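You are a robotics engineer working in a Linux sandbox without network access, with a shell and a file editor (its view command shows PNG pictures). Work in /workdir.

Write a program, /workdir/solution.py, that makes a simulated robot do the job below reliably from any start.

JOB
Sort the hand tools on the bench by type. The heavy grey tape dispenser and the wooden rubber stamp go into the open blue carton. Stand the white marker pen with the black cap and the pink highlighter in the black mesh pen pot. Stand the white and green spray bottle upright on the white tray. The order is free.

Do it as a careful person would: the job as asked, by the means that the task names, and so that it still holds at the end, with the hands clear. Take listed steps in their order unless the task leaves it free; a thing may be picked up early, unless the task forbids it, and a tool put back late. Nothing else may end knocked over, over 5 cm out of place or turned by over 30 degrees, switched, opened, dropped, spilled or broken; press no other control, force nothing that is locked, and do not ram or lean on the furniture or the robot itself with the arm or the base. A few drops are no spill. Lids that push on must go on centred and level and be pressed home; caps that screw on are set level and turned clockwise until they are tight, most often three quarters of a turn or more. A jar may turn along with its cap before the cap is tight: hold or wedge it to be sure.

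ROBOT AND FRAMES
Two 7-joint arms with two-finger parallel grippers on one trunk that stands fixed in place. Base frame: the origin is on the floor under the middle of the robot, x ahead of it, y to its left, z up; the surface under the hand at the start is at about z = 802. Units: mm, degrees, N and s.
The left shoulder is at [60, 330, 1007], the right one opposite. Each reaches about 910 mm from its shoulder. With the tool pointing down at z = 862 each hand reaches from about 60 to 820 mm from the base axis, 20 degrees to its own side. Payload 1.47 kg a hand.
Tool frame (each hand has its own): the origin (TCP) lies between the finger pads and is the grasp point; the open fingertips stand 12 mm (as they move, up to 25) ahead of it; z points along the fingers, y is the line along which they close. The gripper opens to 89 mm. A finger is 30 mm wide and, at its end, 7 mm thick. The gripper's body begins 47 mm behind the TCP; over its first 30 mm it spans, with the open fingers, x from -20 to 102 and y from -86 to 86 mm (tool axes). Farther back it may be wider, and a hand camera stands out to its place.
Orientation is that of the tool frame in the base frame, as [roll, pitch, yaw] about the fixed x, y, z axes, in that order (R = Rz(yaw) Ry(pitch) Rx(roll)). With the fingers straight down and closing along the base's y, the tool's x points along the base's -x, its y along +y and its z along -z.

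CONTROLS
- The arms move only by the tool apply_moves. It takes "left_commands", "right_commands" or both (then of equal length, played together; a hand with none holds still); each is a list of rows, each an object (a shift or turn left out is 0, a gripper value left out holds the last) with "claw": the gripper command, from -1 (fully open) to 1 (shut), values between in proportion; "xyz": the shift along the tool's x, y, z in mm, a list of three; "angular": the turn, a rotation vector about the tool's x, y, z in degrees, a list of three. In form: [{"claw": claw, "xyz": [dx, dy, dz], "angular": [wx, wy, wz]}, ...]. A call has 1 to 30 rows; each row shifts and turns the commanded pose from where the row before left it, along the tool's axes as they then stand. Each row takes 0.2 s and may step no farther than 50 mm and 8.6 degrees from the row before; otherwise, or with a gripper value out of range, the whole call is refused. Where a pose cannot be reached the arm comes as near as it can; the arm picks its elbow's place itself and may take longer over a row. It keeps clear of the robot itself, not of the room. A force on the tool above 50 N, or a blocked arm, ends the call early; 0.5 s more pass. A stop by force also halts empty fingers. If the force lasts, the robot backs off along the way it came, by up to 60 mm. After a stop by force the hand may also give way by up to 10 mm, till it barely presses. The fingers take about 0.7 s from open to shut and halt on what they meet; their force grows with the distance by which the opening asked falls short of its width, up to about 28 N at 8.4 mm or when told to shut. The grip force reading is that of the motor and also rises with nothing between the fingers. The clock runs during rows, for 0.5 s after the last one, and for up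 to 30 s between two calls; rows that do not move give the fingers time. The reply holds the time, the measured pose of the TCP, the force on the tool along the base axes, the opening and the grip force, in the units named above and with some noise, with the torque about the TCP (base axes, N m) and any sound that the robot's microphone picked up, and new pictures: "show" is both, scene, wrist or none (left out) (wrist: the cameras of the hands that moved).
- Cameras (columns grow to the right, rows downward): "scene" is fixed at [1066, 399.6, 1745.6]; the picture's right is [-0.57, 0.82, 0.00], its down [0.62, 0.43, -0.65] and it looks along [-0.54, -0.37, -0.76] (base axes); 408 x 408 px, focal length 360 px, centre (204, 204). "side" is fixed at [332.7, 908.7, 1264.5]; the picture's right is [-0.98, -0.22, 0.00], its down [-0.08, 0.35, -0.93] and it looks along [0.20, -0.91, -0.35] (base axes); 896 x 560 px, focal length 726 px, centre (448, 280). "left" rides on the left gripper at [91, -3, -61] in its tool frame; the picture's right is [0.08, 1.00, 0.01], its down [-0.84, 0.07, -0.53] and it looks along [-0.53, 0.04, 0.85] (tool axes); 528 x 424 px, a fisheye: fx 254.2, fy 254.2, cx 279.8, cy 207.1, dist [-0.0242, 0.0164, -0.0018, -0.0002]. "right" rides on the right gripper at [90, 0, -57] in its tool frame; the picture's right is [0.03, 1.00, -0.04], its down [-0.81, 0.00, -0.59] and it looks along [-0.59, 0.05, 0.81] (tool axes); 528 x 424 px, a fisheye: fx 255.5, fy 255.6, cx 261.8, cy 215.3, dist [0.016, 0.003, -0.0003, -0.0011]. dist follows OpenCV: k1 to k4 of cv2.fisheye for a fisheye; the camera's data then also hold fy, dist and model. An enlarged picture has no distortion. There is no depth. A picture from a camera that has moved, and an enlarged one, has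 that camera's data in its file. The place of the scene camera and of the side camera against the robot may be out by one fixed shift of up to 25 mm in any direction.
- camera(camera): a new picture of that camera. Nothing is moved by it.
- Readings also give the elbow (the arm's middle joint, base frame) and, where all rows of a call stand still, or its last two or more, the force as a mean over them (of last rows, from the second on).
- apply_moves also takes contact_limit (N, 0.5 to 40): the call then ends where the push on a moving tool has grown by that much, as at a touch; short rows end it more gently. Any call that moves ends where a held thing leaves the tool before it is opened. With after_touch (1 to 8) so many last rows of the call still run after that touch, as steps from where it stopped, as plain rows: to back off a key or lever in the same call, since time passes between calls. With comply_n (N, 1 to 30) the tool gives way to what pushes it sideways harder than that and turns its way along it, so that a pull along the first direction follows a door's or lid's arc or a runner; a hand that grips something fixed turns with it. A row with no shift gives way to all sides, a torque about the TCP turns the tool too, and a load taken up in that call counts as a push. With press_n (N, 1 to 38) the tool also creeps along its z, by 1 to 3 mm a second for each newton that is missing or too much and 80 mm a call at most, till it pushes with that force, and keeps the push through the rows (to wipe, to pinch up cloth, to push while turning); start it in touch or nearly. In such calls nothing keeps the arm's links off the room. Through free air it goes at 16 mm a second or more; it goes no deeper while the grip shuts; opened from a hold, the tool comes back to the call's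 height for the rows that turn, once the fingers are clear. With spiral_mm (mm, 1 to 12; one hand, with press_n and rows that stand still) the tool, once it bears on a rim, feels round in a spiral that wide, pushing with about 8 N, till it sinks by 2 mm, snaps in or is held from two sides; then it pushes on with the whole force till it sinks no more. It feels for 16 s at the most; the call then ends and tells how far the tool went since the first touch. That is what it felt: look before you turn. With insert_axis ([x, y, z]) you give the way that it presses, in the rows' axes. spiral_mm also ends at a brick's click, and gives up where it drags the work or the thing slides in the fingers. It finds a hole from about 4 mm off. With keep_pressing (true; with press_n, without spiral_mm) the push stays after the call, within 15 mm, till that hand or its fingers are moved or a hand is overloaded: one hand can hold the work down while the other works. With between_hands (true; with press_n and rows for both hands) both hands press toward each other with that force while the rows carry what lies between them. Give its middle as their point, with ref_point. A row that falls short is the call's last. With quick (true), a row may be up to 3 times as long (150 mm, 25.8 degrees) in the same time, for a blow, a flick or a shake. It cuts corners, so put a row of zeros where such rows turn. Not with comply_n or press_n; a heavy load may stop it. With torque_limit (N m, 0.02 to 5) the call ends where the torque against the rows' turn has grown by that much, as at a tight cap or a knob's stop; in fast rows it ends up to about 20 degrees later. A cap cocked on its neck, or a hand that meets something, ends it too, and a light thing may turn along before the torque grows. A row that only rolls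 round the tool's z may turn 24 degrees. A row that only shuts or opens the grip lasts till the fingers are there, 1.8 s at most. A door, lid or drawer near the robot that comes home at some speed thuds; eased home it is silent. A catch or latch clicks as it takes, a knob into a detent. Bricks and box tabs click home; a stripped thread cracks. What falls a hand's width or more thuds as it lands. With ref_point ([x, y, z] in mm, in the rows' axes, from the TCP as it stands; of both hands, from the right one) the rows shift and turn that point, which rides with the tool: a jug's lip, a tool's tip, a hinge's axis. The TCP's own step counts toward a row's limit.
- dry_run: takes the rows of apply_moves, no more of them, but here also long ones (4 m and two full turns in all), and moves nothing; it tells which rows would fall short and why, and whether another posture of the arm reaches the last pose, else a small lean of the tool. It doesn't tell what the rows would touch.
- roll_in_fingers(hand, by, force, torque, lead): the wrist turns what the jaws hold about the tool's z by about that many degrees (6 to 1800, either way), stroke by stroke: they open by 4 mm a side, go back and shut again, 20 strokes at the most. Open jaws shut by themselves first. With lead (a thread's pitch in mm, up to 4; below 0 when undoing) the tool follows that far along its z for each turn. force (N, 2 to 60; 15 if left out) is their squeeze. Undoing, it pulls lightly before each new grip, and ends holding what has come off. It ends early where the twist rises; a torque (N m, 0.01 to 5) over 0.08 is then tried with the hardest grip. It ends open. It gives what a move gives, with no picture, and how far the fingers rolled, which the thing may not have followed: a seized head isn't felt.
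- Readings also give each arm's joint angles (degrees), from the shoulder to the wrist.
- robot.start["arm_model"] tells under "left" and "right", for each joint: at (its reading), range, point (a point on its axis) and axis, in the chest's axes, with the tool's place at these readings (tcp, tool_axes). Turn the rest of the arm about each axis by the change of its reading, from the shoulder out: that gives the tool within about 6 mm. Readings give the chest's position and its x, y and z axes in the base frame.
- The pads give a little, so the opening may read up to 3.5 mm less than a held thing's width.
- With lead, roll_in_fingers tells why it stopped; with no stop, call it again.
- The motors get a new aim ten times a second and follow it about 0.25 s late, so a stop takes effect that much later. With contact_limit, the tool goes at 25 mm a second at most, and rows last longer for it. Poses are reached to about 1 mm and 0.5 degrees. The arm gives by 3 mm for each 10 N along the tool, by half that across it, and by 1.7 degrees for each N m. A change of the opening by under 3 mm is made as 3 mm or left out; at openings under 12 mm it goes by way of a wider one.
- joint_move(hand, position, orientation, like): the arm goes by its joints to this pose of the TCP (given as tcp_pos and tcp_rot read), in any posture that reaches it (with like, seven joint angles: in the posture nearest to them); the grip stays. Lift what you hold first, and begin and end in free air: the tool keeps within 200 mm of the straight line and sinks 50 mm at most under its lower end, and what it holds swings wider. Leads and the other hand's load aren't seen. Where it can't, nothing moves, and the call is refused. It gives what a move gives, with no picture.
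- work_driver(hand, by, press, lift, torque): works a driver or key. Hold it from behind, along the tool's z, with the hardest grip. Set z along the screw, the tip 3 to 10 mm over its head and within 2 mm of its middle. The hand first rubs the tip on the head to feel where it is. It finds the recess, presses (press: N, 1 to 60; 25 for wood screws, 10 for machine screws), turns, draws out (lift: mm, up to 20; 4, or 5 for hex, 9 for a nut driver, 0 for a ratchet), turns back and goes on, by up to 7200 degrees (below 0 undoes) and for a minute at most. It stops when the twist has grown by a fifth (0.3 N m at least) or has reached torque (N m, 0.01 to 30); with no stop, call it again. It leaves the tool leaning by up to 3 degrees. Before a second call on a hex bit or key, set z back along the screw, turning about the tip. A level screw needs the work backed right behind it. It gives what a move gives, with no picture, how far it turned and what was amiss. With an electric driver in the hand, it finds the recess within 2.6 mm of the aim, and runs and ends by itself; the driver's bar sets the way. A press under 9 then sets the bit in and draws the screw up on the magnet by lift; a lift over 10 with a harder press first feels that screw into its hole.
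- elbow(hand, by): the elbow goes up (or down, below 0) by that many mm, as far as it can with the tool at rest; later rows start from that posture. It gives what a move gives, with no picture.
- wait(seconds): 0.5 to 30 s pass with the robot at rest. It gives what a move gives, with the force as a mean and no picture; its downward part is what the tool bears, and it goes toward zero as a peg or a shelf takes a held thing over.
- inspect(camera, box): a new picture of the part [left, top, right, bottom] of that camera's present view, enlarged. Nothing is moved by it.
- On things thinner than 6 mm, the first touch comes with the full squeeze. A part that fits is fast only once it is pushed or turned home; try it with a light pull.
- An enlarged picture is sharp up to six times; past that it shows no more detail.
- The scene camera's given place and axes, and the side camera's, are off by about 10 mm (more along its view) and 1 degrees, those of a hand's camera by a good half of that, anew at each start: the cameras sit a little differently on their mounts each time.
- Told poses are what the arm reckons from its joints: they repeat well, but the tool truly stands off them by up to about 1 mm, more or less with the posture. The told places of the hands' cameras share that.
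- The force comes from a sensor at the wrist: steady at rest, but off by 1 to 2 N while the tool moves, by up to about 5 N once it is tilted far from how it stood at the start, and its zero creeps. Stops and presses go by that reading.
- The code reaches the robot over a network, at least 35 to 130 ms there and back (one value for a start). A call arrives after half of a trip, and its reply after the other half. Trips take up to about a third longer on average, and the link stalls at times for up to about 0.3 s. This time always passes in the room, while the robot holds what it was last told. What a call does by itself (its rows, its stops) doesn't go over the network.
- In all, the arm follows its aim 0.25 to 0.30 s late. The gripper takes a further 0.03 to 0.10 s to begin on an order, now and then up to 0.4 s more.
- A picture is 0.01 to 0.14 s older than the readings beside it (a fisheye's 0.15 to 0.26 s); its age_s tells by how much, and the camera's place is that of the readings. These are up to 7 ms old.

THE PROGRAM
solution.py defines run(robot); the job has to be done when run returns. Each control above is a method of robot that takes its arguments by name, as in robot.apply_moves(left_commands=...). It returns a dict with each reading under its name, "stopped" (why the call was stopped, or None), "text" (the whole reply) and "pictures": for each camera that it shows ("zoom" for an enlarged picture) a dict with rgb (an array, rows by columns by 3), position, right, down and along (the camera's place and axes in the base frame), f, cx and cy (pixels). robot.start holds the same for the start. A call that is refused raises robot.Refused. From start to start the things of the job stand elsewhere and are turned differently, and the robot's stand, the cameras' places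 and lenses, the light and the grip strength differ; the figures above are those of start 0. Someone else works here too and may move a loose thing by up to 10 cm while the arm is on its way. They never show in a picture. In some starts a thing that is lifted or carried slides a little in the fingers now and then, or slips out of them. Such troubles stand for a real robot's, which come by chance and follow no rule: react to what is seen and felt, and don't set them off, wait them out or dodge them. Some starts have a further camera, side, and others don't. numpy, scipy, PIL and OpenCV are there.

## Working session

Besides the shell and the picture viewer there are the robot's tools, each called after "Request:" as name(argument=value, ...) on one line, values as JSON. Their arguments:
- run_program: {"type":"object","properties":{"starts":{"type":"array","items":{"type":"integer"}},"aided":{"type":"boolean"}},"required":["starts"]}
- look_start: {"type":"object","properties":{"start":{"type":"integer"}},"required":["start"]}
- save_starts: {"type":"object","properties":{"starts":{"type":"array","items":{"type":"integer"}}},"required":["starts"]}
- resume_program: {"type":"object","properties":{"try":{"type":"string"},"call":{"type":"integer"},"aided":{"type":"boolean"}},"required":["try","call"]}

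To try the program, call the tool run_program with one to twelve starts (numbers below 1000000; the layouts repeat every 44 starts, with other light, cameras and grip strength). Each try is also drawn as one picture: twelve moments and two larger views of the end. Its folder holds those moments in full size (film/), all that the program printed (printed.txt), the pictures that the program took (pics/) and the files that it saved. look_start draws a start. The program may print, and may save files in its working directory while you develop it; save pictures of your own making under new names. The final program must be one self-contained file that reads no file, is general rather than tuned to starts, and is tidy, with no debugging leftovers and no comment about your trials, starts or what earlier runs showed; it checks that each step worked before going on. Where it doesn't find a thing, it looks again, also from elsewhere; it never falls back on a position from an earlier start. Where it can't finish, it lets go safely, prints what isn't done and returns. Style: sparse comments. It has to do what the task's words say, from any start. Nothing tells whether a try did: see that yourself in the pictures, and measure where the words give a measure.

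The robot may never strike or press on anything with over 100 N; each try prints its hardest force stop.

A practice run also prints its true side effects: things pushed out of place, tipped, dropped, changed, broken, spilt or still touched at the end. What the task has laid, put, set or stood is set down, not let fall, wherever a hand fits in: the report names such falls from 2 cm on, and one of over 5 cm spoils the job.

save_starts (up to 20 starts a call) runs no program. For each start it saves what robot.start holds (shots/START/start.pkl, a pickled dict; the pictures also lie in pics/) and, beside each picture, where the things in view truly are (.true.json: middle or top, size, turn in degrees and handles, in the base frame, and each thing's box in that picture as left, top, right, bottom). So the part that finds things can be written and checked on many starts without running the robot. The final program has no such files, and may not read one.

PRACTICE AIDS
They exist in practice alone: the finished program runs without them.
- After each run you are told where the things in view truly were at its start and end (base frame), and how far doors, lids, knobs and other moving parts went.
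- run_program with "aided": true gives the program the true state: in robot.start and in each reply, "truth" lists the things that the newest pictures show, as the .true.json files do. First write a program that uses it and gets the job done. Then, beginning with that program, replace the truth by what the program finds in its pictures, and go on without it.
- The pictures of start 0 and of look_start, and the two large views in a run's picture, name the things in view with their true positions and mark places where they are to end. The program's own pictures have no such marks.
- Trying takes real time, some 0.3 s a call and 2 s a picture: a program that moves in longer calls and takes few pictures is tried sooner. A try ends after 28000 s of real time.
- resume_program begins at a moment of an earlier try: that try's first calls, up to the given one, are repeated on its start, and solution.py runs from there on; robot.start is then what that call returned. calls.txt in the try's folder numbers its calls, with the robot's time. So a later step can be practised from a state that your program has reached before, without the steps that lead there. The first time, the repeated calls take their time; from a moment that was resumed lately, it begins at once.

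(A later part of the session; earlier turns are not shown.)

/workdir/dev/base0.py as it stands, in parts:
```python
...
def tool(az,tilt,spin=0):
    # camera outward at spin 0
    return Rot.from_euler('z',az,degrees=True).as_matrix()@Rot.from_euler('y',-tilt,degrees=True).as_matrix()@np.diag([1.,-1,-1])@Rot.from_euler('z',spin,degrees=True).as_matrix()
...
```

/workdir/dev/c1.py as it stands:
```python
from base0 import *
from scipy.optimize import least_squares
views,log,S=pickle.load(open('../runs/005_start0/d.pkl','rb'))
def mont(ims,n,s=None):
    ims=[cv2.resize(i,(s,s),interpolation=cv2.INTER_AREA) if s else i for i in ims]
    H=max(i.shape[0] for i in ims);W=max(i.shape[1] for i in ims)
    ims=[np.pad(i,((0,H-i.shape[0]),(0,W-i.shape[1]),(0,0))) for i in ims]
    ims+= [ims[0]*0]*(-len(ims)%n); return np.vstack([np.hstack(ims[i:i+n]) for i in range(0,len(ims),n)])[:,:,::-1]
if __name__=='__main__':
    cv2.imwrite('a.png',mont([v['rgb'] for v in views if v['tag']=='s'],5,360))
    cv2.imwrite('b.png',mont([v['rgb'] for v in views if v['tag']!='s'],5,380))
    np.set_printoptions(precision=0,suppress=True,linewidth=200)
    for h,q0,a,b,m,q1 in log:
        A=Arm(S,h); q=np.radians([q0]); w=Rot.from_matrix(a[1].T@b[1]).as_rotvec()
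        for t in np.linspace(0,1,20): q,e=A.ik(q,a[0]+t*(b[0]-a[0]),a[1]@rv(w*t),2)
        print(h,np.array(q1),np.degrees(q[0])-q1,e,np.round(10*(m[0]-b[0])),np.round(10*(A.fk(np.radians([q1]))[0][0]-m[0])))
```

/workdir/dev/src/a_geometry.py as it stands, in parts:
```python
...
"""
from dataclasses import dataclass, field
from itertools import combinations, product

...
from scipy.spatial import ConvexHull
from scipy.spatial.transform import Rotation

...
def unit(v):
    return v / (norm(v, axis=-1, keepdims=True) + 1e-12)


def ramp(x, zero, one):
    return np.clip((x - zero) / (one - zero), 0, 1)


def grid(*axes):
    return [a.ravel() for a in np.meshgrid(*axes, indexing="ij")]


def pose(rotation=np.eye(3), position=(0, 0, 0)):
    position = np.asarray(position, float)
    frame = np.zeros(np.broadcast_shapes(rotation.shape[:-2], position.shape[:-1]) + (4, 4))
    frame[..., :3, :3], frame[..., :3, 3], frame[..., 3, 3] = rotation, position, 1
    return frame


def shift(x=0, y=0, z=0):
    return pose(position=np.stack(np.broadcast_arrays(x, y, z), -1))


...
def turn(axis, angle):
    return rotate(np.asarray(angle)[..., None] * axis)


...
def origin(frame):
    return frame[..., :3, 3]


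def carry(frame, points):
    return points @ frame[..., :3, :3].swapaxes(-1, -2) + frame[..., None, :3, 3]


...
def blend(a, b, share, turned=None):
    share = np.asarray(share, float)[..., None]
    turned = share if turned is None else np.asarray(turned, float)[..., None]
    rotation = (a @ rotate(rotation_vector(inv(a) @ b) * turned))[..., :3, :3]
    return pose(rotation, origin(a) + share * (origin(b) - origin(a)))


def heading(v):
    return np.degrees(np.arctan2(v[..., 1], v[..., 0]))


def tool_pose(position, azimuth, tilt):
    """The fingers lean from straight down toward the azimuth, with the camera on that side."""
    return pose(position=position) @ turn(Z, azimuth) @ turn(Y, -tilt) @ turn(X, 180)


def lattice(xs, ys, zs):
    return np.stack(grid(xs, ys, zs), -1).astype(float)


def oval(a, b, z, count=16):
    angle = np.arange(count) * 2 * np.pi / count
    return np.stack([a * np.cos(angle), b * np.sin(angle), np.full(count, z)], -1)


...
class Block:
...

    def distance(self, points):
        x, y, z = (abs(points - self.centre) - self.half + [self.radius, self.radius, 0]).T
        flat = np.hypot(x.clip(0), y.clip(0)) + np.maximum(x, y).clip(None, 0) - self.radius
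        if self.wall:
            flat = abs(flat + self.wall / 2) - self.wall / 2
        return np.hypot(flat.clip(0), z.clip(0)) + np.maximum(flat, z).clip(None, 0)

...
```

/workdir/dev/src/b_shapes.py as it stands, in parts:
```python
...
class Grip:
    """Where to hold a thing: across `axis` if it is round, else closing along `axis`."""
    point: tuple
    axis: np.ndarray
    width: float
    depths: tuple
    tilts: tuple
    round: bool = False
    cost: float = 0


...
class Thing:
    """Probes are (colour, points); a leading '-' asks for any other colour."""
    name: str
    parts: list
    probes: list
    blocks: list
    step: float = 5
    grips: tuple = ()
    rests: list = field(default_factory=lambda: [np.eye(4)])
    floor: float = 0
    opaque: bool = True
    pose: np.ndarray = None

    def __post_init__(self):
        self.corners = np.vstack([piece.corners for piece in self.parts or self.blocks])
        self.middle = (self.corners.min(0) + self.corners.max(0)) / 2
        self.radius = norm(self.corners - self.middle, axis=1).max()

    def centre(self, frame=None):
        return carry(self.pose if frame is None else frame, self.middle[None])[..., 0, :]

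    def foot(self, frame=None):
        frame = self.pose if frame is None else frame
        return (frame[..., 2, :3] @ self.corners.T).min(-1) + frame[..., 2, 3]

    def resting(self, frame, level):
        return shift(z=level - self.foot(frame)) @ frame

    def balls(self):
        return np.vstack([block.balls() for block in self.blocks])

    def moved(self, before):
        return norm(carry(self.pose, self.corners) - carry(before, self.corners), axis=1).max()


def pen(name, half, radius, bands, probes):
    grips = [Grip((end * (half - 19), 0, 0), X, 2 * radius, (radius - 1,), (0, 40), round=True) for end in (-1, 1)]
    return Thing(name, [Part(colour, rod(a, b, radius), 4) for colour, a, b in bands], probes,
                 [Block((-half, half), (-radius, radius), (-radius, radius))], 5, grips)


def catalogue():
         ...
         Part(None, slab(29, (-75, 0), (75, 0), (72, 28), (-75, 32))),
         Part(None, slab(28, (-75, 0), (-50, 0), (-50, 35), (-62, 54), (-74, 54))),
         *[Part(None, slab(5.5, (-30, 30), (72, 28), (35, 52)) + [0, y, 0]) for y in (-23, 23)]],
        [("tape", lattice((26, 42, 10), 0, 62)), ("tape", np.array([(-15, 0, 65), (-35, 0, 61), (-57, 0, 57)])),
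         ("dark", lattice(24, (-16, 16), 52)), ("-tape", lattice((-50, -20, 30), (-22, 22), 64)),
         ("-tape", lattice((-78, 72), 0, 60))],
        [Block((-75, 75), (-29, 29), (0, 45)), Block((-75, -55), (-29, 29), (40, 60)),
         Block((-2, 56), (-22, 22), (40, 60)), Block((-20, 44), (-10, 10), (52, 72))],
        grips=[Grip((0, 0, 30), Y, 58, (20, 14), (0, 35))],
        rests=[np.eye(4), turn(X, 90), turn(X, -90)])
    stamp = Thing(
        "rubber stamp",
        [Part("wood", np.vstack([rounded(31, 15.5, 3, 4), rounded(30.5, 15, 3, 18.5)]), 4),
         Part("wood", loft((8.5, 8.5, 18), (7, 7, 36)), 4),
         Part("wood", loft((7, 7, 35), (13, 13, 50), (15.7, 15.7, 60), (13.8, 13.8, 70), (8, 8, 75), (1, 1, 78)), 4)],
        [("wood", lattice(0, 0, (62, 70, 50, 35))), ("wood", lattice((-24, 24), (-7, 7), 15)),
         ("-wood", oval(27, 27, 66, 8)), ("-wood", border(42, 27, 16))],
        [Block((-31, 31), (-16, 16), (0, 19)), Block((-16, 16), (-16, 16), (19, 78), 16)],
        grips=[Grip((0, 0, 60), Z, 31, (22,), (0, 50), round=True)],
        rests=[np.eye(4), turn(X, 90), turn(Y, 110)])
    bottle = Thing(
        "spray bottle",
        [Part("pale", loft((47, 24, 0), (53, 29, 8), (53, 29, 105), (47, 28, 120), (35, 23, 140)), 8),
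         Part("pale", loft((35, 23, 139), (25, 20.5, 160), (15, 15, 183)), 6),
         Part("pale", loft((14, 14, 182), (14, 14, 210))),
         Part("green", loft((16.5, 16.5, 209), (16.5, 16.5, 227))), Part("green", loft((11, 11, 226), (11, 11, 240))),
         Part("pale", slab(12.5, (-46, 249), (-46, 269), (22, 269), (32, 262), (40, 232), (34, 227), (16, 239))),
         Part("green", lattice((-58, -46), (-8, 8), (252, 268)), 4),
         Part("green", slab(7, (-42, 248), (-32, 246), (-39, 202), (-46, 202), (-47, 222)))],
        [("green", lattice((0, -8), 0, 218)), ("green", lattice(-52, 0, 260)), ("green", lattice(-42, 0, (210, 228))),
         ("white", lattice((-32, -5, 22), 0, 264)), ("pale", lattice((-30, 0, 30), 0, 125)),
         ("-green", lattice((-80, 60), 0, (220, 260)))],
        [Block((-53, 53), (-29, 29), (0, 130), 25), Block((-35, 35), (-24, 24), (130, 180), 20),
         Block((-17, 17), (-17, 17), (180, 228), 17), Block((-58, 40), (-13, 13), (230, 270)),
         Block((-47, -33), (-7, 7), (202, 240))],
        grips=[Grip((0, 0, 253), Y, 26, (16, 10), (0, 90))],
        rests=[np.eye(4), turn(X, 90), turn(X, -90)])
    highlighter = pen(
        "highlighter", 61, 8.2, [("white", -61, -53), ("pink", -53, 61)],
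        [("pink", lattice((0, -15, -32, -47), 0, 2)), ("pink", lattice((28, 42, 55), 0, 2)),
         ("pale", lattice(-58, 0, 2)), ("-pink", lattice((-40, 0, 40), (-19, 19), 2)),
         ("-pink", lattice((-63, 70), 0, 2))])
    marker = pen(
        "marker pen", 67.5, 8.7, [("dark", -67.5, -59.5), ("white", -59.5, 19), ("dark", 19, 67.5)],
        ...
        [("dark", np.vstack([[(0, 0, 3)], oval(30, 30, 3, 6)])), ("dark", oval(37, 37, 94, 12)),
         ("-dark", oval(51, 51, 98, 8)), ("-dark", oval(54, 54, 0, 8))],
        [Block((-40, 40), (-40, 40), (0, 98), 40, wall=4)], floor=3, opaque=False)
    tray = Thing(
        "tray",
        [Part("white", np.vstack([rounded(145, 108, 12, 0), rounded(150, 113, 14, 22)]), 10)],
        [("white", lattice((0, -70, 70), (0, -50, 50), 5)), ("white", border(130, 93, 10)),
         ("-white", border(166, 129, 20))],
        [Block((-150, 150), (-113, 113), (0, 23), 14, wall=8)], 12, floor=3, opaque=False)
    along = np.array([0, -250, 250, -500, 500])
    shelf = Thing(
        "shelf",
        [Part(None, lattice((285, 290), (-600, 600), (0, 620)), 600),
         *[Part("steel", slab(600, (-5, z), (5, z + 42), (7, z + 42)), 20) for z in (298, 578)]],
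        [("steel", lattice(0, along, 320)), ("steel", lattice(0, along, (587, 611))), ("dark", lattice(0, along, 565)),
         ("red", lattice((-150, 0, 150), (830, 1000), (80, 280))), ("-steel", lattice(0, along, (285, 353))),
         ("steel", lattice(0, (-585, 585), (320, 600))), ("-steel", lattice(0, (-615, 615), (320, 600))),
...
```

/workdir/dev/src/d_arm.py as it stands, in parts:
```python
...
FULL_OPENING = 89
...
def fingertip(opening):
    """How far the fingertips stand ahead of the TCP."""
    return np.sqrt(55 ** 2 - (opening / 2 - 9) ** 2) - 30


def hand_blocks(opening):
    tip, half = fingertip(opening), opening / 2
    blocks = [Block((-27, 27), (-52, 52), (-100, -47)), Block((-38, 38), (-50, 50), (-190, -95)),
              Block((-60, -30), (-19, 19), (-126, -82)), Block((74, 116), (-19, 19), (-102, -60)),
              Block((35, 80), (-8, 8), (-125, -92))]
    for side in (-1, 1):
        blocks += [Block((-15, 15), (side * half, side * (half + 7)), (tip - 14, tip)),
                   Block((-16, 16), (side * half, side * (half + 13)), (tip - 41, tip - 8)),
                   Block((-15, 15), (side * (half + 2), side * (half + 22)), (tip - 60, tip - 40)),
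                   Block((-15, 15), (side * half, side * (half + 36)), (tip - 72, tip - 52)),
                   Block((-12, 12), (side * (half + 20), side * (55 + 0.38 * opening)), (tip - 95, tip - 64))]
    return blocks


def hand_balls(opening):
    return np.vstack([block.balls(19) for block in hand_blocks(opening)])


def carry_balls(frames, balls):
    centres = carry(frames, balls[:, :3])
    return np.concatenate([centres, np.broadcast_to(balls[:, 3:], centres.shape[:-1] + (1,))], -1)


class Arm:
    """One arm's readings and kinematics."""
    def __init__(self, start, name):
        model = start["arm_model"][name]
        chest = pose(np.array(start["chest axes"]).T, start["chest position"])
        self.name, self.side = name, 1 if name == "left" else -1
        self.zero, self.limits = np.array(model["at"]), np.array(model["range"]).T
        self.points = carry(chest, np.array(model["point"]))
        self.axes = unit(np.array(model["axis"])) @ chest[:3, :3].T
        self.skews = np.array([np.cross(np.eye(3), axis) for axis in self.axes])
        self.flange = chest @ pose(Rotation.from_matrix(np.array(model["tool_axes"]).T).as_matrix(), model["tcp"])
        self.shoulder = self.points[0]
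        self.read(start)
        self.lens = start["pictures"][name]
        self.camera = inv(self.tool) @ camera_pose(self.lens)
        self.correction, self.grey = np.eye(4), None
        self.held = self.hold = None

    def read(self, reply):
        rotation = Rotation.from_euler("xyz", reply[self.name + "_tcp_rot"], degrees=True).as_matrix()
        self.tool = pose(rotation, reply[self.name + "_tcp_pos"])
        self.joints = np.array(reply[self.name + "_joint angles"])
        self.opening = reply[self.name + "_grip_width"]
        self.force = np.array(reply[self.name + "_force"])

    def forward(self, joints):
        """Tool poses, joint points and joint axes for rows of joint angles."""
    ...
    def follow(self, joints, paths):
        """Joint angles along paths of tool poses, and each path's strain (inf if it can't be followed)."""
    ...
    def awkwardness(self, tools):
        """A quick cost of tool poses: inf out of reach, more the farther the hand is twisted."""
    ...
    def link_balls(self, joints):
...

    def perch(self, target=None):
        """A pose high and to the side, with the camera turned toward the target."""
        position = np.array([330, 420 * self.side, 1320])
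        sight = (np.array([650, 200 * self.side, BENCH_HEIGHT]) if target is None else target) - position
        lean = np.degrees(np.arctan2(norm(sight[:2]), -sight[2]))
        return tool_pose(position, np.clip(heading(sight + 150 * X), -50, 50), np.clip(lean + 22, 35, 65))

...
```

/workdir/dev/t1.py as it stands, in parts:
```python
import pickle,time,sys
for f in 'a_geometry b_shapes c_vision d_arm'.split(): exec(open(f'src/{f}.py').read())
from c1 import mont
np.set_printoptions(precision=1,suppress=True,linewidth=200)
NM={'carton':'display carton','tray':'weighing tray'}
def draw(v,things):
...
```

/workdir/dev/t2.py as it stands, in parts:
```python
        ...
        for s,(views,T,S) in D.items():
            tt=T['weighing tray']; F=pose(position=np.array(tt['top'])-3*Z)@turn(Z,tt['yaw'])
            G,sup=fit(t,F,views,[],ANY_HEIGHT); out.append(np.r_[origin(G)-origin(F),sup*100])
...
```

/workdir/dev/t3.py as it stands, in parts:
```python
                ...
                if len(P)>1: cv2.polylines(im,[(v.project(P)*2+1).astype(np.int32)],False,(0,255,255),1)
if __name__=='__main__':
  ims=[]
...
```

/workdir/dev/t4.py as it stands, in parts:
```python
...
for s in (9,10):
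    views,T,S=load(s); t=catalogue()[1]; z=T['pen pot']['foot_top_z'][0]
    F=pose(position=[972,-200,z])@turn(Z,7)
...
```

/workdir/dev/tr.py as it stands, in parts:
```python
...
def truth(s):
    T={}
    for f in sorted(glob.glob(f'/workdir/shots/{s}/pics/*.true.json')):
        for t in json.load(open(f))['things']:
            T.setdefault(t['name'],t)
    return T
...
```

```bash
cd /workdir/dev; cat > src/e_plan.py <<'E'
# ---------------------------------------------------------------- planning

LEG_SAMPLES = (5, 22, 3, 6)


@dataclass
class Route:
    """Four legs of tool poses: up, across, down to the entry, and in to the goal."""
    cost: float
    legs: list
    joints: np.ndarray
    choice: int

    @property
    def entry(self):
        return self.legs[2][-1]

    @property
    def goal(self):
        return self.legs[3][-1]


@dataclass
class Pick:
    cost: float
    arm: Arm
    grip: Grip
    opening: float
    route: Route


def clearance(balls, things):
    """The least gap, up to 40 mm, between each set of balls and the things."""
    sets = balls.reshape(-1, *balls.shape[-2:])
    centres, radii = sets[..., :3], sets[..., 3]
    middle = centres.mean(1)
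    extent = (norm(centres - middle[:, None], axis=2) + radii).max(1)
    gap = np.full(len(sets), 40.0)
    for thing in things:
        back = inv(thing.pose)
        for block in thing.blocks:
            near = (block.distance(carry(back, middle)) < extent + gap) & (gap > -8)
            distance = block.distance(carry(back, centres[near].reshape(-1, 3))).reshape(radii[near].shape)
            gap[near] = np.minimum(gap[near], (distance - radii[near]).min(1))
    return gap.reshape(balls.shape[:-2])


def tightness(gap, ample, least):
    return np.where(gap < least, np.inf, 2.5 * ramp(gap, ample, least) ** 2)


def line(a, b, count):
    return blend(a[:, None], b[:, None], np.arange(1, count + 1) / count)


def sweep(a, b, long_way, count):
    """Like line, but turning about the vertical by the short way or the long one."""
    change = b[:, :3, :3] @ a[:, :3, :3].swapaxes(1, 2)
    spin = np.degrees(np.arctan2(change[:, 1, 0] - change[:, 0, 1], change[:, 0, 0] + change[:, 1, 1]))
    spin -= 360 * np.sign(spin) * long_way
    frames = line(a, pose((turn(Z, -spin) @ b)[:, :3, :3], origin(b)), count)
    turned = turn(Z, spin[:, None] * np.arange(1, count + 1) / count) @ frames
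    return pose(turned[..., :3, :3], origin(frames)), abs(spin)


def raised(frames, height):
    return shift(z=(height - frames[..., 2, 3]).clip(0)) @ frames


def varied(frames, costs, count):
    """Indices of cheap poses that differ from each other."""
    costs, chosen = costs.copy(), []
    while len(chosen) < count and np.isfinite(costs).any():
        chosen.append(costs.argmin())
        change = frames - frames[chosen[-1]]
        costs += 1.5 * ramp(norm(origin(change), axis=1) / 80 + norm(change[:, :3, :3], axis=(1, 2)), 1, 0)
        costs[chosen[-1]] = np.inf
    return np.array(chosen, int)


class Planner:
    """Chooses grasps, places and the ways between them, among the things as last seen."""

    def __init__(self, arms, scene):
        self.arms, self.scene = arms, scene
        self.random, self.variety = np.random.default_rng(0), 0

    def headroom(self, tools):
        """The height of the hand's body over the bench."""
        corners = np.vstack([block.corners for block in hand_blocks(FULL_OPENING)[:4]])
        return (tools[..., 2, :3] @ corners.T).min(-1) + tools[..., 2, 3] - self.scene.level

    def pose_costs(self, arm, goals, entries):
        return (arm.awkwardness(goals) + arm.awkwardness(entries)) / 2 + tightness(self.headroom(goals), 35, 10)

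    def routes(self, arm, tool, joints, goals, entries, costs, balls, things):
        """Feasible routes from a pose to some of the goals, cheapest first."""
        order, totals = np.argsort(costs)[:np.isfinite(costs).sum()], np.full(len(costs), np.inf)
        for first in range(0, len(order), 300):
            some = order[first:first + 300]
            if (totals < costs[some[0]] - 0.3).sum() > 20:
                break
            some = some[clearance(carry_balls(goals[some], balls), things) > 1]
            if len(some):
                gap = clearance(carry_balls(line(entries[some], goals[some], 4), balls), things).min(1)
                totals[some] = costs[some] + tightness(gap, 14, 1)
        chosen = varied(goals, totals, 12)
        if not len(chosen):
            return
        choice, lift, long_way = grid(chosen, (0, 45, 90, 140, 220, 320), (0, 1))
        start, entry = np.broadcast_to(tool, (len(choice), 4, 4)), entries[choice]
        height = np.minimum(tool[2, 3], entry[:, 2, 3]) + lift
        up, over = raised(start, height), raised(entry, height)
        across, spin = sweep(up, over, long_way, LEG_SAMPLES[1])
        legs = [line(start, up, LEG_SAMPLES[0]), across, line(over, entry, LEG_SAMPLES[2]),
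                line(entry, goals[choice], LEG_SAMPLES[3])]
        paths = np.concatenate(legs, 1)
        track, strain = arm.follow(joints, paths)
        queue = [(cost, False, i) for i, cost in enumerate(totals[choice] + strain + lift / 500 + spin / 500)
                 if np.isfinite(cost)]
        heapq.heapify(queue)
        served = set()
        while queue:
            cost, checked, i = heapq.heappop(queue)
            if choice[i] in served or np.isinf(cost):
                continue
            if checked:
                served.add(choice[i])
                yield Route(cost, [leg[i] for leg in legs], track[i, -1], choice[i])
            else:
                heapq.heappush(queue, (cost + self.risk(arm, tool, paths[i], track[i], balls, things), True, i))

    def risk(self, arm, tool, path, track, balls, things):
        """The cost of passing close to things, the bench or the other arm."""
        rise, flight = LEG_SAMPLES[0], sum(LEG_SAMPLES[:2])
        hand = carry_balls(np.concatenate([[tool], path[:-LEG_SAMPLES[3]]]), balls)
        gap = clearance(hand, things)
        free = np.minimum(gap, (hand[..., 2] - hand[..., 3]).min(1) - self.scene.level - 10)[rise:flight + 1]
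        travel = norm(hand[flight, :, :3] - hand[rise, :, :3], axis=1).max()
        margin = min(1, travel / 150)
        if gap.min() < min(1, gap[0] - 2) or free.min() < 8 * margin:
            return np.inf
        links = arm.link_balls(track)
        other = self.arms[arm.other].balls()
        own = np.concatenate([links, carry_balls(path, balls[::4])], 1)[::2].reshape(-1, 4)
        between = (cdist(own[:, :3], other[:, :3]) - own[:, 3:] - other[:, 3]).min()
        return (tightness(free.min(), 2 + 30 * margin, 8 * margin) + tightness(between, 60, 10)
                + tightness(clearance(links, things).min(), 30, 3)
                + tightness((links[:, :8, 2] - links[:, :8, 3]).min() - self.scene.level, 40, 15))

    def free_route(self, arm, goal):
        """A route for the empty hand to one pose, or None."""
        goals = goal[None]
        return next(self.routes(arm, arm.tool, arm.joints, goals, goals, np.zeros(1), hand_balls(arm.opening),
                                self.scene.known()), None)

    def grasps(self, thing, grip):
        """Tool poses for a grip on a thing, and their costs."""
        axis, point = thing.pose[:3, :3] @ grip.axis, carry(thing.pose, np.array([grip.point]))[0]
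        upright = abs(axis[2]) > 0.7
        if grip.round and upright:
            azimuths = np.arange(0, 360, 15)
        else:
            azimuths = heading(axis) + np.array([0, 180]) + (0 if grip.round else 90)
        azimuth, tilt = grid(azimuths, np.arange(-grip.tilt, grip.tilt + 1, 10))
        tools = tool_pose(point, azimuth, tilt) @ shift(z=grip.depth - fingertip(grip.width))
        tips = carry(tools, lattice((-15, 15), 0, fingertip(grip.width)))
        short = (thing.foot() + 1 - tips[..., 2].min(1)).clip(0)
        tools[:, :3, 3] += short[:, None] * (Z + unit(tools[:, :3, 2].round(3) * [1, 1, 0]))
        return tools, grip.cost + 0.3 * (tilt / grip.tilt) ** 2 + (np.inf if upright and not grip.round else 0)

    def places(self, thing, holder):
        """Poses of a thing in its holder, or on the open bench, their costs and the height to come in from."""
        scene = self.scene
        if holder is scene.pot:
            spots = np.vstack([[(0, 0, 0)], oval(12, 12, 0, 6), oval(22, 22, 0, 12)])
            stances, stance_costs = turn(Y, [90, -90, 78, -78, 102, -102]), np.array([0.1, 0.1, 0, 0, 0, 0])
        else:
            spots = lattice(np.arange(-105, 106, 15), np.arange(-105, 106, 15), 0)
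            stances, stance_costs = np.eye(4)[None], np.zeros(1)
        spot, yaw, stance = grid(range(len(spots)), np.arange(0, 360, 15), range(len(stances)))
        frames = holder.pose @ pose(position=spots[spot]) @ turn(Z, yaw) @ stances[stance]
        frames = thing.resting(frames, scene.level + holder.floor)
        gap = clearance(carry_balls(frames, thing.balls()), scene.known(thing))
        keep = (gap > 1) & holder.holds(origin(frames), 10)
        costs = stance_costs[stance] + holder.centring * (norm(spots[spot], axis=1) / 100) ** 2
        costs += 0.4 * tightness(gap, 25, 1)
        return frames[keep], costs[keep], max(holder.corners[:, 2].max() + 25, 55)

    def put_routes(self, arm, tool, joints, thing, hold, width, places):
        frames, costs, height = places
        goals = frames @ inv(hold)
        entries = shift(z=height) @ goals
        balls = np.vstack([hand_balls(release_opening(width)), carry_balls(hold, thing.balls())])
        return self.routes(arm, tool, joints, goals, entries, costs + self.pose_costs(arm, goals, entries), balls,
                           self.scene.known(thing))

    def picks(self, arm, thing, grip, slack, places):
        """Ways to a grip, ordered by their cost plus the least that putting down could cost."""
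        tools, costs = self.grasps(thing, grip)
        entries = tools @ shift(z=-80)
        costs = costs + self.pose_costs(arm, tools, entries) + self.variety * self.random.random(len(tools))
        onward = np.full(len(tools), np.inf)
        for i in np.flatnonzero(np.isfinite(costs)):
            goals = places[0] @ (inv(thing.pose) @ tools[i])
            onward[i] = (places[1] + self.pose_costs(arm, goals, shift(z=places[2]) @ goals)).min(initial=np.inf)
        opening = min(grip.width + slack, FULL_OPENING)
        balls = hand_balls(opening)
        costs[clearance(carry_balls(tools, hand_balls(grip.width + 12)), [thing]) < 0] = np.inf
        for route in self.routes(arm, arm.tool, arm.joints, tools, entries, costs + onward, balls, self.scene.known()):
            yield route.cost, Pick(route.cost - onward[route.choice], arm, grip, opening, route)

    def best_pick(self, arms, thing, places):
        """The cheapest pick from which one of the places can be reached, or None."""
        for slack in (28, 12):
            options = [self.picks(arm, thing, grip, slack, places) for arm in arms for grip in thing.grips]
            best, least = None, np.inf
            for number, (bound, pick) in enumerate(heapq.merge(*options, key=lambda option: option[0])):
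                if bound > least - 0.15 * number:
                    break
                goal, joints = pick.route.goal, pick.route.joints
                hold = inv(goal) @ thing.pose
                put = next(self.put_routes(pick.arm, goal, joints, thing, hold, pick.grip.width, places), None)
                if put and pick.cost + put.cost < least:
                    pick.cost += put.cost
                    best, least = pick, pick.cost
            if best:
                return best
        return None


E
python - <<'E'
p='src/a_geometry.py'; s=open(p).read()
s=s.replace("from dataclasses","import heapq\nfrom dataclasses").replace("from scipy.spatial.transform","from scipy.spatial.distance import cdist\nfrom scipy.spatial.transform").replace("combinations, product","combinations")
s=s.replace('''    def distance(self, points):
        x, y, z = (abs(points - self.centre) - self.half + [self.radius, self.radius, 0]).T
        flat = np.hypot(x.clip(0), y.clip(0)) + np.maximum(x, y).clip(None, 0) - self.radius
''','''    def outside(self, points):
        """Signed distance from the footprint."""
        x, y, _ = (abs(points - self.centre) - self.half + self.radius).T
        return np.hypot(x.clip(0), y.clip(0)) + np.maximum(x, y).clip(None, 0) - self.radius

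    def distance(self, points):
        flat, z = self.outside(points), abs(points[:, 2] - self.centre[2]) - self.half[2]
''')
open(p,'w').write(s)
p='src/b_shapes.py'; s=open(p).read()
s=s.replace("    depths: tuple\n    tilts: tuple\n","    depth: float\n    tilt: float\n")
s=s.replace("    floor: float = 0\n","    floor: float = 0\n    centring: float = 0\n")
s=s.replace('''    def moved(self''','''    def holds(self, points, margin):
        return self.blocks[0].outside(carry(inv(self.pose), points)) < -margin

    def moved(self''')
s=s.replace("(end * (half - 19), 0, 0), X, 2 * radius, (radius - 1,), (0, 40)","(end * (half - 17), 0, 0), X, 2 * radius, radius - 1, 40")
s=s.replace("Grip((0, 0, 30), Y, 58, (20, 14), (0, 35))","Grip((0, 0, 28), Y, 58, 16, 40)")
s=s.replace("Z, 31, (22,), (0, 50)","Z, 31, 18, 50")
s=s.replace("grips=[Grip((0, 0, 253), Y, 26, (16, 10), (0, 90))]","grips=[Grip((0, 0, 253), Y, 26, 16, 90), Grip((0, 0, 195), Z, 28, 16, 90, round=True, cost=0.3)]")
s=s.replace("12, floor=3, opaque=False)","12, floor=3, centring=1.5, opaque=False)")
open(p,'w').write(s)
p='src/d_arm.py'; s=open(p).read()
s=s.replace('''def hand_blocks(''','''def release_opening(width):
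    return min(width + 16, FULL_OPENING)


def hand_blocks(''')
s=s.replace('''self.name, self.side = name, 1 if name == "left" else -1''','''self.name = name
        self.side, self.other = (1, "right") if name == "left" else (-1, "left")''')
s=s.replace('''    def perch(''','''    def balls(self):
        return np.vstack([self.link_balls(self.joints), carry_balls(self.tool, hand_balls(self.opening)[::4])])

    def perch(''')
open(p,'w').write(s)
E
cat > p1.py <<'E'
import pickle,time,sys,tr
for f in 'a_geometry b_shapes c_vision d_arm e_plan'.split(): exec(compile(open(f'src/{f}.py').read(),f'src/{f}.py','exec'))
np.set_printoptions(precision=0,suppress=True,linewidth=200)
NM={'carton':'display carton','tray':'weighing tray'}
class Sc:
    def __init__(s,n):
        s.things=catalogue(); s.carton,s.shelf,s.tray,s.pot,s.bottle,s.dispenser,s.stamp,s.hl,s.marker=s.things
        T=tr.truth(n); s.level=T['pen pot']['foot_top_z'][0]
        for t in s.things:
            u=T.get(NM.get(t.name,t.name))
            if u: t.pose=t.resting(pose(position=u.get('centre',u.get('top')))@turn(Z,u['yaw']),s.level)
    def known(s,but=None): return [t for t in s.things if t is not but and t.pose is not None]
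def setup(n):
    S=tr.start(n); arms={h:Arm(S,h) for h in('left','right')}
    for a in arms.values():
        q=np.array([[0,-50,0,122,0,60,0.]]); F=a.forward(q)[0]; a.tool=a.perch(); tr_,st=a.follow(q[0],line(F,a.tool[None],20)); a.joints=tr_[0,-1]
    sc=Sc(n); return arms,sc,Planner(arms,sc)
def tilt(F): return np.degrees(np.arccos(-F[2,2].clip(-1,1)))*np.sign(F[2,0]+1e-6)
if __name__=='__main__':
  for n in map(int,sys.argv[1:]):
    arms,sc,P=setup(n); out=f'{n:2d} '
    for t,h in((sc.bottle,sc.tray),(sc.dispenser,sc.carton),(sc.stamp,sc.carton),(sc.hl,sc.pot),(sc.marker,sc.pot)):
        t0=time.time(); pl=P.places(t,h); k=P.best_pick(arms.values(),t,pl)
        if not k: out+=f'| {t.name[:4]} NONE {time.time()-t0:.0f}s '; continue
        hold=inv(k.route.goal)@t.pose; r=next(P.put_routes(k.arm,k.route.goal,k.route.joints,t,hold,k.grip.width,pl)); t.pose=r.goal@hold
        out+=f'| {k.arm.name[0]}{[g is k.grip for g in t.grips].index(True)} c{k.cost:.1f} t{tilt(k.route.goal):.0f}/{tilt(r.goal):.0f} d{norm((origin(t.pose)-origin(h.pose))[:2]):.0f} {time.time()-t0:.0f}s '
        if h is sc.pot: t.pose=t.resting(h.pose@turn(Z,n*47)@turn(Y,62),sc.level+3)
    print(out,flush=True)
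E
python -c "
from p1 import *
arms,sc,P=setup(0); a=arms['left']; print(a.joints,a.awkwardness(a.tool)*100,len(hand_balls(40)),[len(t.balls()) for t in sc.things[4:]])"; OMP_NUM_THREADS=1 python p1.py 0 1 2
```

```text
[ 17. -66. -25. 123.   4.  67. -31.] 26.261133679225495 95 [123, 52, 11, 9, 9]
 0 | r0 c0.7 t-50/-50 d15 1s | l0 c4.1 t20/20 d60 1s | l0 c1.1 t20/20 d67 1s | r0 c2.4 t-10/68 d12 2s | r1 c3.0 t-10/80 d22 2s 
 1 | r0 c0.3 t40/40 d0 1s | l0 c1.0 t0/0 d15 0s | l0 c0.7 t0/0 d75 1s | l0 c2.5 t-10/68 d12 2s | r0 c3.0 t10/100 d22 2s 
 2 | r0 c0.8 t20/20 d15 1s | l0 c1.3 t0/0 d30 0s | l0 c0.8 t30/30 d91 1s | r0 c2.0 t-20/58 d12 2s | l1 c2.9 t10/100 d22 2s 
```

```bash
cd /workdir/dev; export OMP_NUM_THREADS=1; (python p1.py $(seq 3 23) > o1.txt &  python p1.py $(seq 24 43) > o2.txt; wait); cat o1.txt o2.txt
```

```text
 3 | r0 c1.0 t30/30 d0 1s | l0 c3.7 t20/20 d30 1s | l0 c4.7 t-40/-40 d75 1s | r0 c2.3 t-10/68 d12 2s | r0 c2.8 t-10/80 d22 2s 
 4 | r0 c0.8 t-50/-50 d0 2s | l0 c0.9 t0/0 d30 0s | l0 c0.8 t20/20 d62 1s | r1 c2.9 t-20/58 d12 2s | l0 c2.7 t10/100 d22 2s 
 5 | r0 c1.1 t60/60 d21 1s | l0 c1.1 t0/0 d45 0s | l0 c0.6 t20/20 d47 1s | l1 c3.2 t20/-58 d0 2s | l0 c4.7 t30/-60 d22 2s 
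 6 | r0 c0.3 t40/40 d0 1s | l0 c1.5 t-10/-10 d30 0s | l0 c1.4 t-20/-20 d62 1s | l1 c2.4 t-10/68 d12 1s | l0 c3.3 t-10/80 d22 2s 
 7 | l0 c0.4 t40/40 d0 1s | l0 c1.1 t0/0 d15 0s | l0 c0.8 t10/10 d75 1s | l1 c10.5 t0/-78 d0 0s | l1 c3.9 t-20/70 d22 2s 
 8 | r0 c0.6 t40/40 d0 2s | l0 c1.2 t0/0 d30 0s | l0 c0.7 t30/30 d91 1s | l1 c2.3 t-20/58 d12 1s | l1 c3.3 t0/90 d22 2s 
 9 | r0 c1.2 t60/60 d62 1s | l0 c0.9 t0/0 d0 0s | l0 c1.0 t-10/-10 d62 1s | r0 c4.5 t-10/68 d0 1s | l0 c5.0 t-20/58 d22 2s 
10 | r0 c1.1 t50/50 d21 2s | l0 c1.1 t0/0 d34 0s | l0 c0.5 t10/10 d60 1s | l0 c2.5 t40/-38 d0 2s | r0 c2.8 t-10/80 d22 2s 
11 | r0 c0.3 t40/40 d0 1s | l0 c0.8 t0/0 d30 0s | l0 c0.8 t10/10 d64 1s | r1 c3.0 t-20/58 d12 2s | r1 c3.3 t-10/80 d22 2s 
12 | r0 c0.7 t20/20 d15 1s | l0 c1.1 t0/0 d45 0s | l0 c0.9 t20/20 d47 1s | r1 c5.0 t0/78 d0 2s | r1 c3.0 t-10/80 d22 2s 
13 | r0 c0.9 t40/40 d15 1s | l0 c1.4 t10/10 d30 0s | l0 c2.1 t-30/-30 d75 2s | l0 c2.7 t20/-58 d12 1s | r0 c3.0 t10/100 d22 2s 
14 | r0 c1.0 t40/40 d0 1s | l0 c6.2 t20/20 d15 0s | l0 c1.9 t30/30 d62 1s | r1 c2.8 t-10/68 d0 2s | r0 c2.9 t-10/80 d22 1s 
15 | r0 c0.7 t20/20 d0 1s | l0 c1.4 t0/0 d47 0s | l0 c1.6 t-30/-30 d54 2s | l1 c2.1 t-20/58 d12 2s | l1 c3.3 t-10/80 d22 2s 
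16 | l0 c0.5 t40/40 d30 1s | l0 c2.6 t-20/-20 d34 1s | l0 c1.0 t-10/-10 d75 1s | l0 c4.8 t-10/68 d0 2s | l0 c2.8 t0/90 d22 2s 
17 | r0 c0.7 t40/40 d30 1s | l0 c1.4 t10/10 d30 0s | l0 c1.0 t40/40 d95 1s | r1 c2.1 t-20/58 d12 2s | r1 c3.0 t10/100 d22 2s 
18 | r0 c0.4 t40/40 d0 1s | l0 c1.4 t0/0 d30 1s | l0 c0.5 t10/10 d75 1s | r0 c2.1 t-20/58 d12 1s | r0 c2.7 t0/90 d22 2s 
19 | r0 c1.2 t50/50 d30 1s | l0 c1.3 t0/0 d15 0s | l0 c1.1 t-10/-10 d62 1s | l1 c3.5 t-20/58 d12 2s | l0 c4.2 t10/100 d22 2s 
20 | r0 c0.7 t10/10 d15 2s | l0 c1.8 t10/10 d45 1s | l0 c1.2 t40/40 d47 1s | r1 c2.1 t-20/58 d12 2s | r1 c2.8 t0/90 d22 2s 
21 | r0 c0.9 t50/50 d21 1s | l0 c0.9 t0/0 d30 0s | l0 c1.1 t10/10 d62 1s | r1 c1.9 t-20/58 d12 1s | r1 c2.7 t0/90 d22 2s 
22 | r0 c0.2 t10/10 d0 2s | l0 c1.2 t0/0 d30 0s | l0 c0.7 t30/30 d91 1s | l0 c2.6 t-20/58 d12 1s | l0 c3.1 t-10/80 d22 2s 
23 | r0 c0.3 t30/30 d0 1s | tape NONE 0s | l0 c0.5 t0/0 d34 2s | r0 c3.0 t0/78 d0 2s | l1 c3.2 t0/90 d22 2s 
24 | r0 c0.9 t30/30 d15 1s | l0 c1.0 t0/0 d15 0s | l0 c0.7 t0/0 d64 1s | r0 c2.1 t-20/58 d12 1s | r1 c2.9 t10/100 d22 2s 
25 | spra NONE 2s | tape NONE 0s | l0 c0.5 t0/0 d47 2s | r0 c4.2 t-20/58 d0 1s | l1 c3.1 t-10/80 d22 2s 
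26 | r0 c0.6 t20/20 d15 1s | tape NONE 0s | l0 c0.5 t10/10 d62 2s | r0 c2.3 t-20/58 d0 1s | r1 c3.8 t-10/80 d22 1s 
27 | r0 c0.7 t40/40 d21 1s | l0 c1.8 t10/10 d0 0s | l0 c0.8 t0/0 d91 1s | l1 c3.0 t-20/58 d12 2s | r0 c3.0 t-10/80 d22 2s 
28 | r0 c0.2 t30/30 d0 2s | l0 c1.2 t0/0 d30 0s | l0 c0.9 t30/30 d91 1s | l0 c2.3 t-20/58 d12 2s | r0 c3.0 t-10/80 d22 2s 
29 | r0 c0.4 t30/30 d15 1s | l0 c1.1 t0/0 d30 0s | l0 c1.1 t30/30 d95 1s | r0 c2.3 t-10/68 d0 2s | r1 c2.9 t0/90 d22 2s 
30 | r0 c2.2 t-40/-40 d42 2s | l0 c1.1 t0/0 d30 0s | l0 c0.6 t10/10 d90 1s | l0 c2.7 t-10/68 d0 2s | r1 c2.8 t-10/80 d22 2s 
31 | r0 c0.7 t30/30 d0 1s | l0 c1.3 t0/0 d30 0s | l0 c0.8 t30/30 d101 1s | r0 c3.9 t-10/68 d0 2s | r0 c3.8 t-10/80 d22 1s 
32 | r0 c0.8 t30/30 d15 2s | l0 c1.8 t10/10 d45 1s | l0 c0.8 t30/30 d54 1s | l1 c2.3 t-20/58 d12 1s | r1 c2.8 t10/100 d22 2s 
33 | l0 c3.0 t50/50 d67 1s | l0 c1.2 t0/0 d47 0s | l0 c1.6 t-40/-40 d101 1s | l0 c2.2 t-10/68 d12 1s | l1 c2.9 t-10/80 d22 1s 
34 | r0 c0.3 t40/40 d0 1s | l0 c2.6 t20/20 d30 0s | l0 c0.7 t20/20 d54 1s | r0 c2.3 t-10/68 d12 2s | r1 c3.0 t-10/80 d22 1s 
35 | r0 c0.6 t20/20 d0 1s | l0 c1.0 t0/0 d30 0s | l0 c0.7 t30/30 d91 1s | r0 c2.1 t-20/58 d12 1s | l1 c4.6 t10/100 d22 2s 
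36 | r0 c1.0 t40/40 d0 1s | l0 c1.0 t0/0 d45 0s | l0 c1.1 t30/30 d76 1s | r1 c2.3 t-20/58 d12 2s | r0 c3.2 t0/90 d22 2s 
37 | r0 c0.5 t40/40 d15 1s | l0 c4.4 t20/20 d30 1s | l0 c1.8 t30/30 d60 2s | r0 c2.9 t20/-58 d0 2s | r0 c2.8 t0/90 d22 1s 
38 | r0 c1.0 t40/40 d0 1s | l0 c1.3 t0/0 d30 0s | l0 c1.3 t10/10 d64 1s | r1 c2.8 t-10/68 d0 2s | l0 c2.8 t-10/80 d22 2s 
39 | r0 c0.8 t30/30 d21 2s | l0 c2.3 t-20/-20 d15 0s | l0 c0.9 t10/10 d75 1s | r0 c2.4 t-10/68 d12 2s | r0 c3.8 t-10/80 d22 2s 
40 | r0 c0.2 t30/30 d0 2s | l0 c1.4 t10/10 d30 0s | l0 c1.4 t40/40 d90 1s | r0 c2.6 t-20/58 d12 2s | r0 c3.2 t-10/80 d22 2s 
41 | r0 c0.4 t30/30 d0 1s | l0 c0.9 t0/0 d30 0s | l0 c0.5 t0/0 d90 1s | r1 c3.5 t10/-68 d0 1s | r1 c3.0 t-10/80 d22 2s 
42 | r0 c0.8 t40/40 d21 1s | l0 c1.4 t10/10 d30 0s | l0 c0.5 t10/10 d67 1s | r1 c2.7 t-20/58 d12 2s | r1 c2.7 t0/90 d22 2s 
43 | r0 c0.4 t30/30 d0 1s | l0 c1.6 t10/10 d30 1s | l0 c1.4 t40/40 d91 1s | l1 c2.6 t-10/68 d12 2s | r1 c2.8 t-10/80 d22 2s 
```

```bash
cd /workdir/dev; cat > p2.py <<'E'
from p1 import *
from c1 import mont
def top(sc,n):
    im=np.full((500,640,3),235,np.uint8); px=lambda P:np.c_[400-P[:,1]/2,570-P[:,0]/2].astype(np.int32)
    for t,c in zip(sc.things,[(60,90,200),0,(150,150,150),(0,0,0),(0,150,0),(160,150,0),(170,90,30),(240,60,160),(40,40,40)]):
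        if t.pose is None: continue
        cv2.polylines(im,[cv2.convexHull(px(carry(t.pose,t.corners)))],True,c,1)
        if t.grips: cv2.circle(im,tuple(px(carry(t.pose,np.array([[26,0,0.]])))[0]),3,c,-1)
    cv2.putText(im,str(n),(10,25),0,.8,(0,0,0),2)
    for y in(-330,330): cv2.circle(im,tuple(px(np.array([[60,y]]))[0]),360,(200,200,200))
    return im
if __name__=='__main__':
  cv2.imwrite('a.png',mont([top(Sc(n),n) for n in (23,25,26,7,14,3)],3))
  g=[]
  for n in range(60):
    sc=Sc(n); P=carry(sc.dispenser.pose,lattice(np.linspace(-75,75,31),(-29,29),10)); g.append((round(sc.carton.blocks[0].outside(carry(inv(sc.carton.pose),P)).min()),n))
  print(sorted(g)[:14])
  for n in (0,44,3,47): print([origin(t.pose)[:2] for t in Sc(n).known()])
E
python p2.py
```

```text
[(19, 9), (19, 25), (19, 53), (20, 23), (30, 12), (30, 56), (32, 17), (33, 5), (33, 27), (33, 49), (36, 16), (40, 8), (40, 52), (41, 26)]
[array([790., 172.]), array([ 705., -339.]), array([ 736., -101.]), array([ 419., -412.]), array([558., 368.]), array([ 459., -218.]), array([ 533., -100.]), array([ 358., -321.])]
[array([790., 172.]), array([ 705., -339.]), array([ 736., -101.]), array([ 419., -412.]), array([558., 368.]), array([ 459., -218.]), array([ 533., -100.]), array([ 358., -321.])]
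[array([844., 271.]), array([ 753., -291.]), array([666.,  63.]), array([ 505., -256.]), array([509., 388.]), array([389.,  51.]), array([524., -62.]), array([422., -63.])]
[array([844., 271.]), array([ 753., -291.]), array([666.,  63.]), array([ 505., -256.]), array([509., 388.]), array([389.,  51.]), array([524., -62.]), array([422., -63.])]
```

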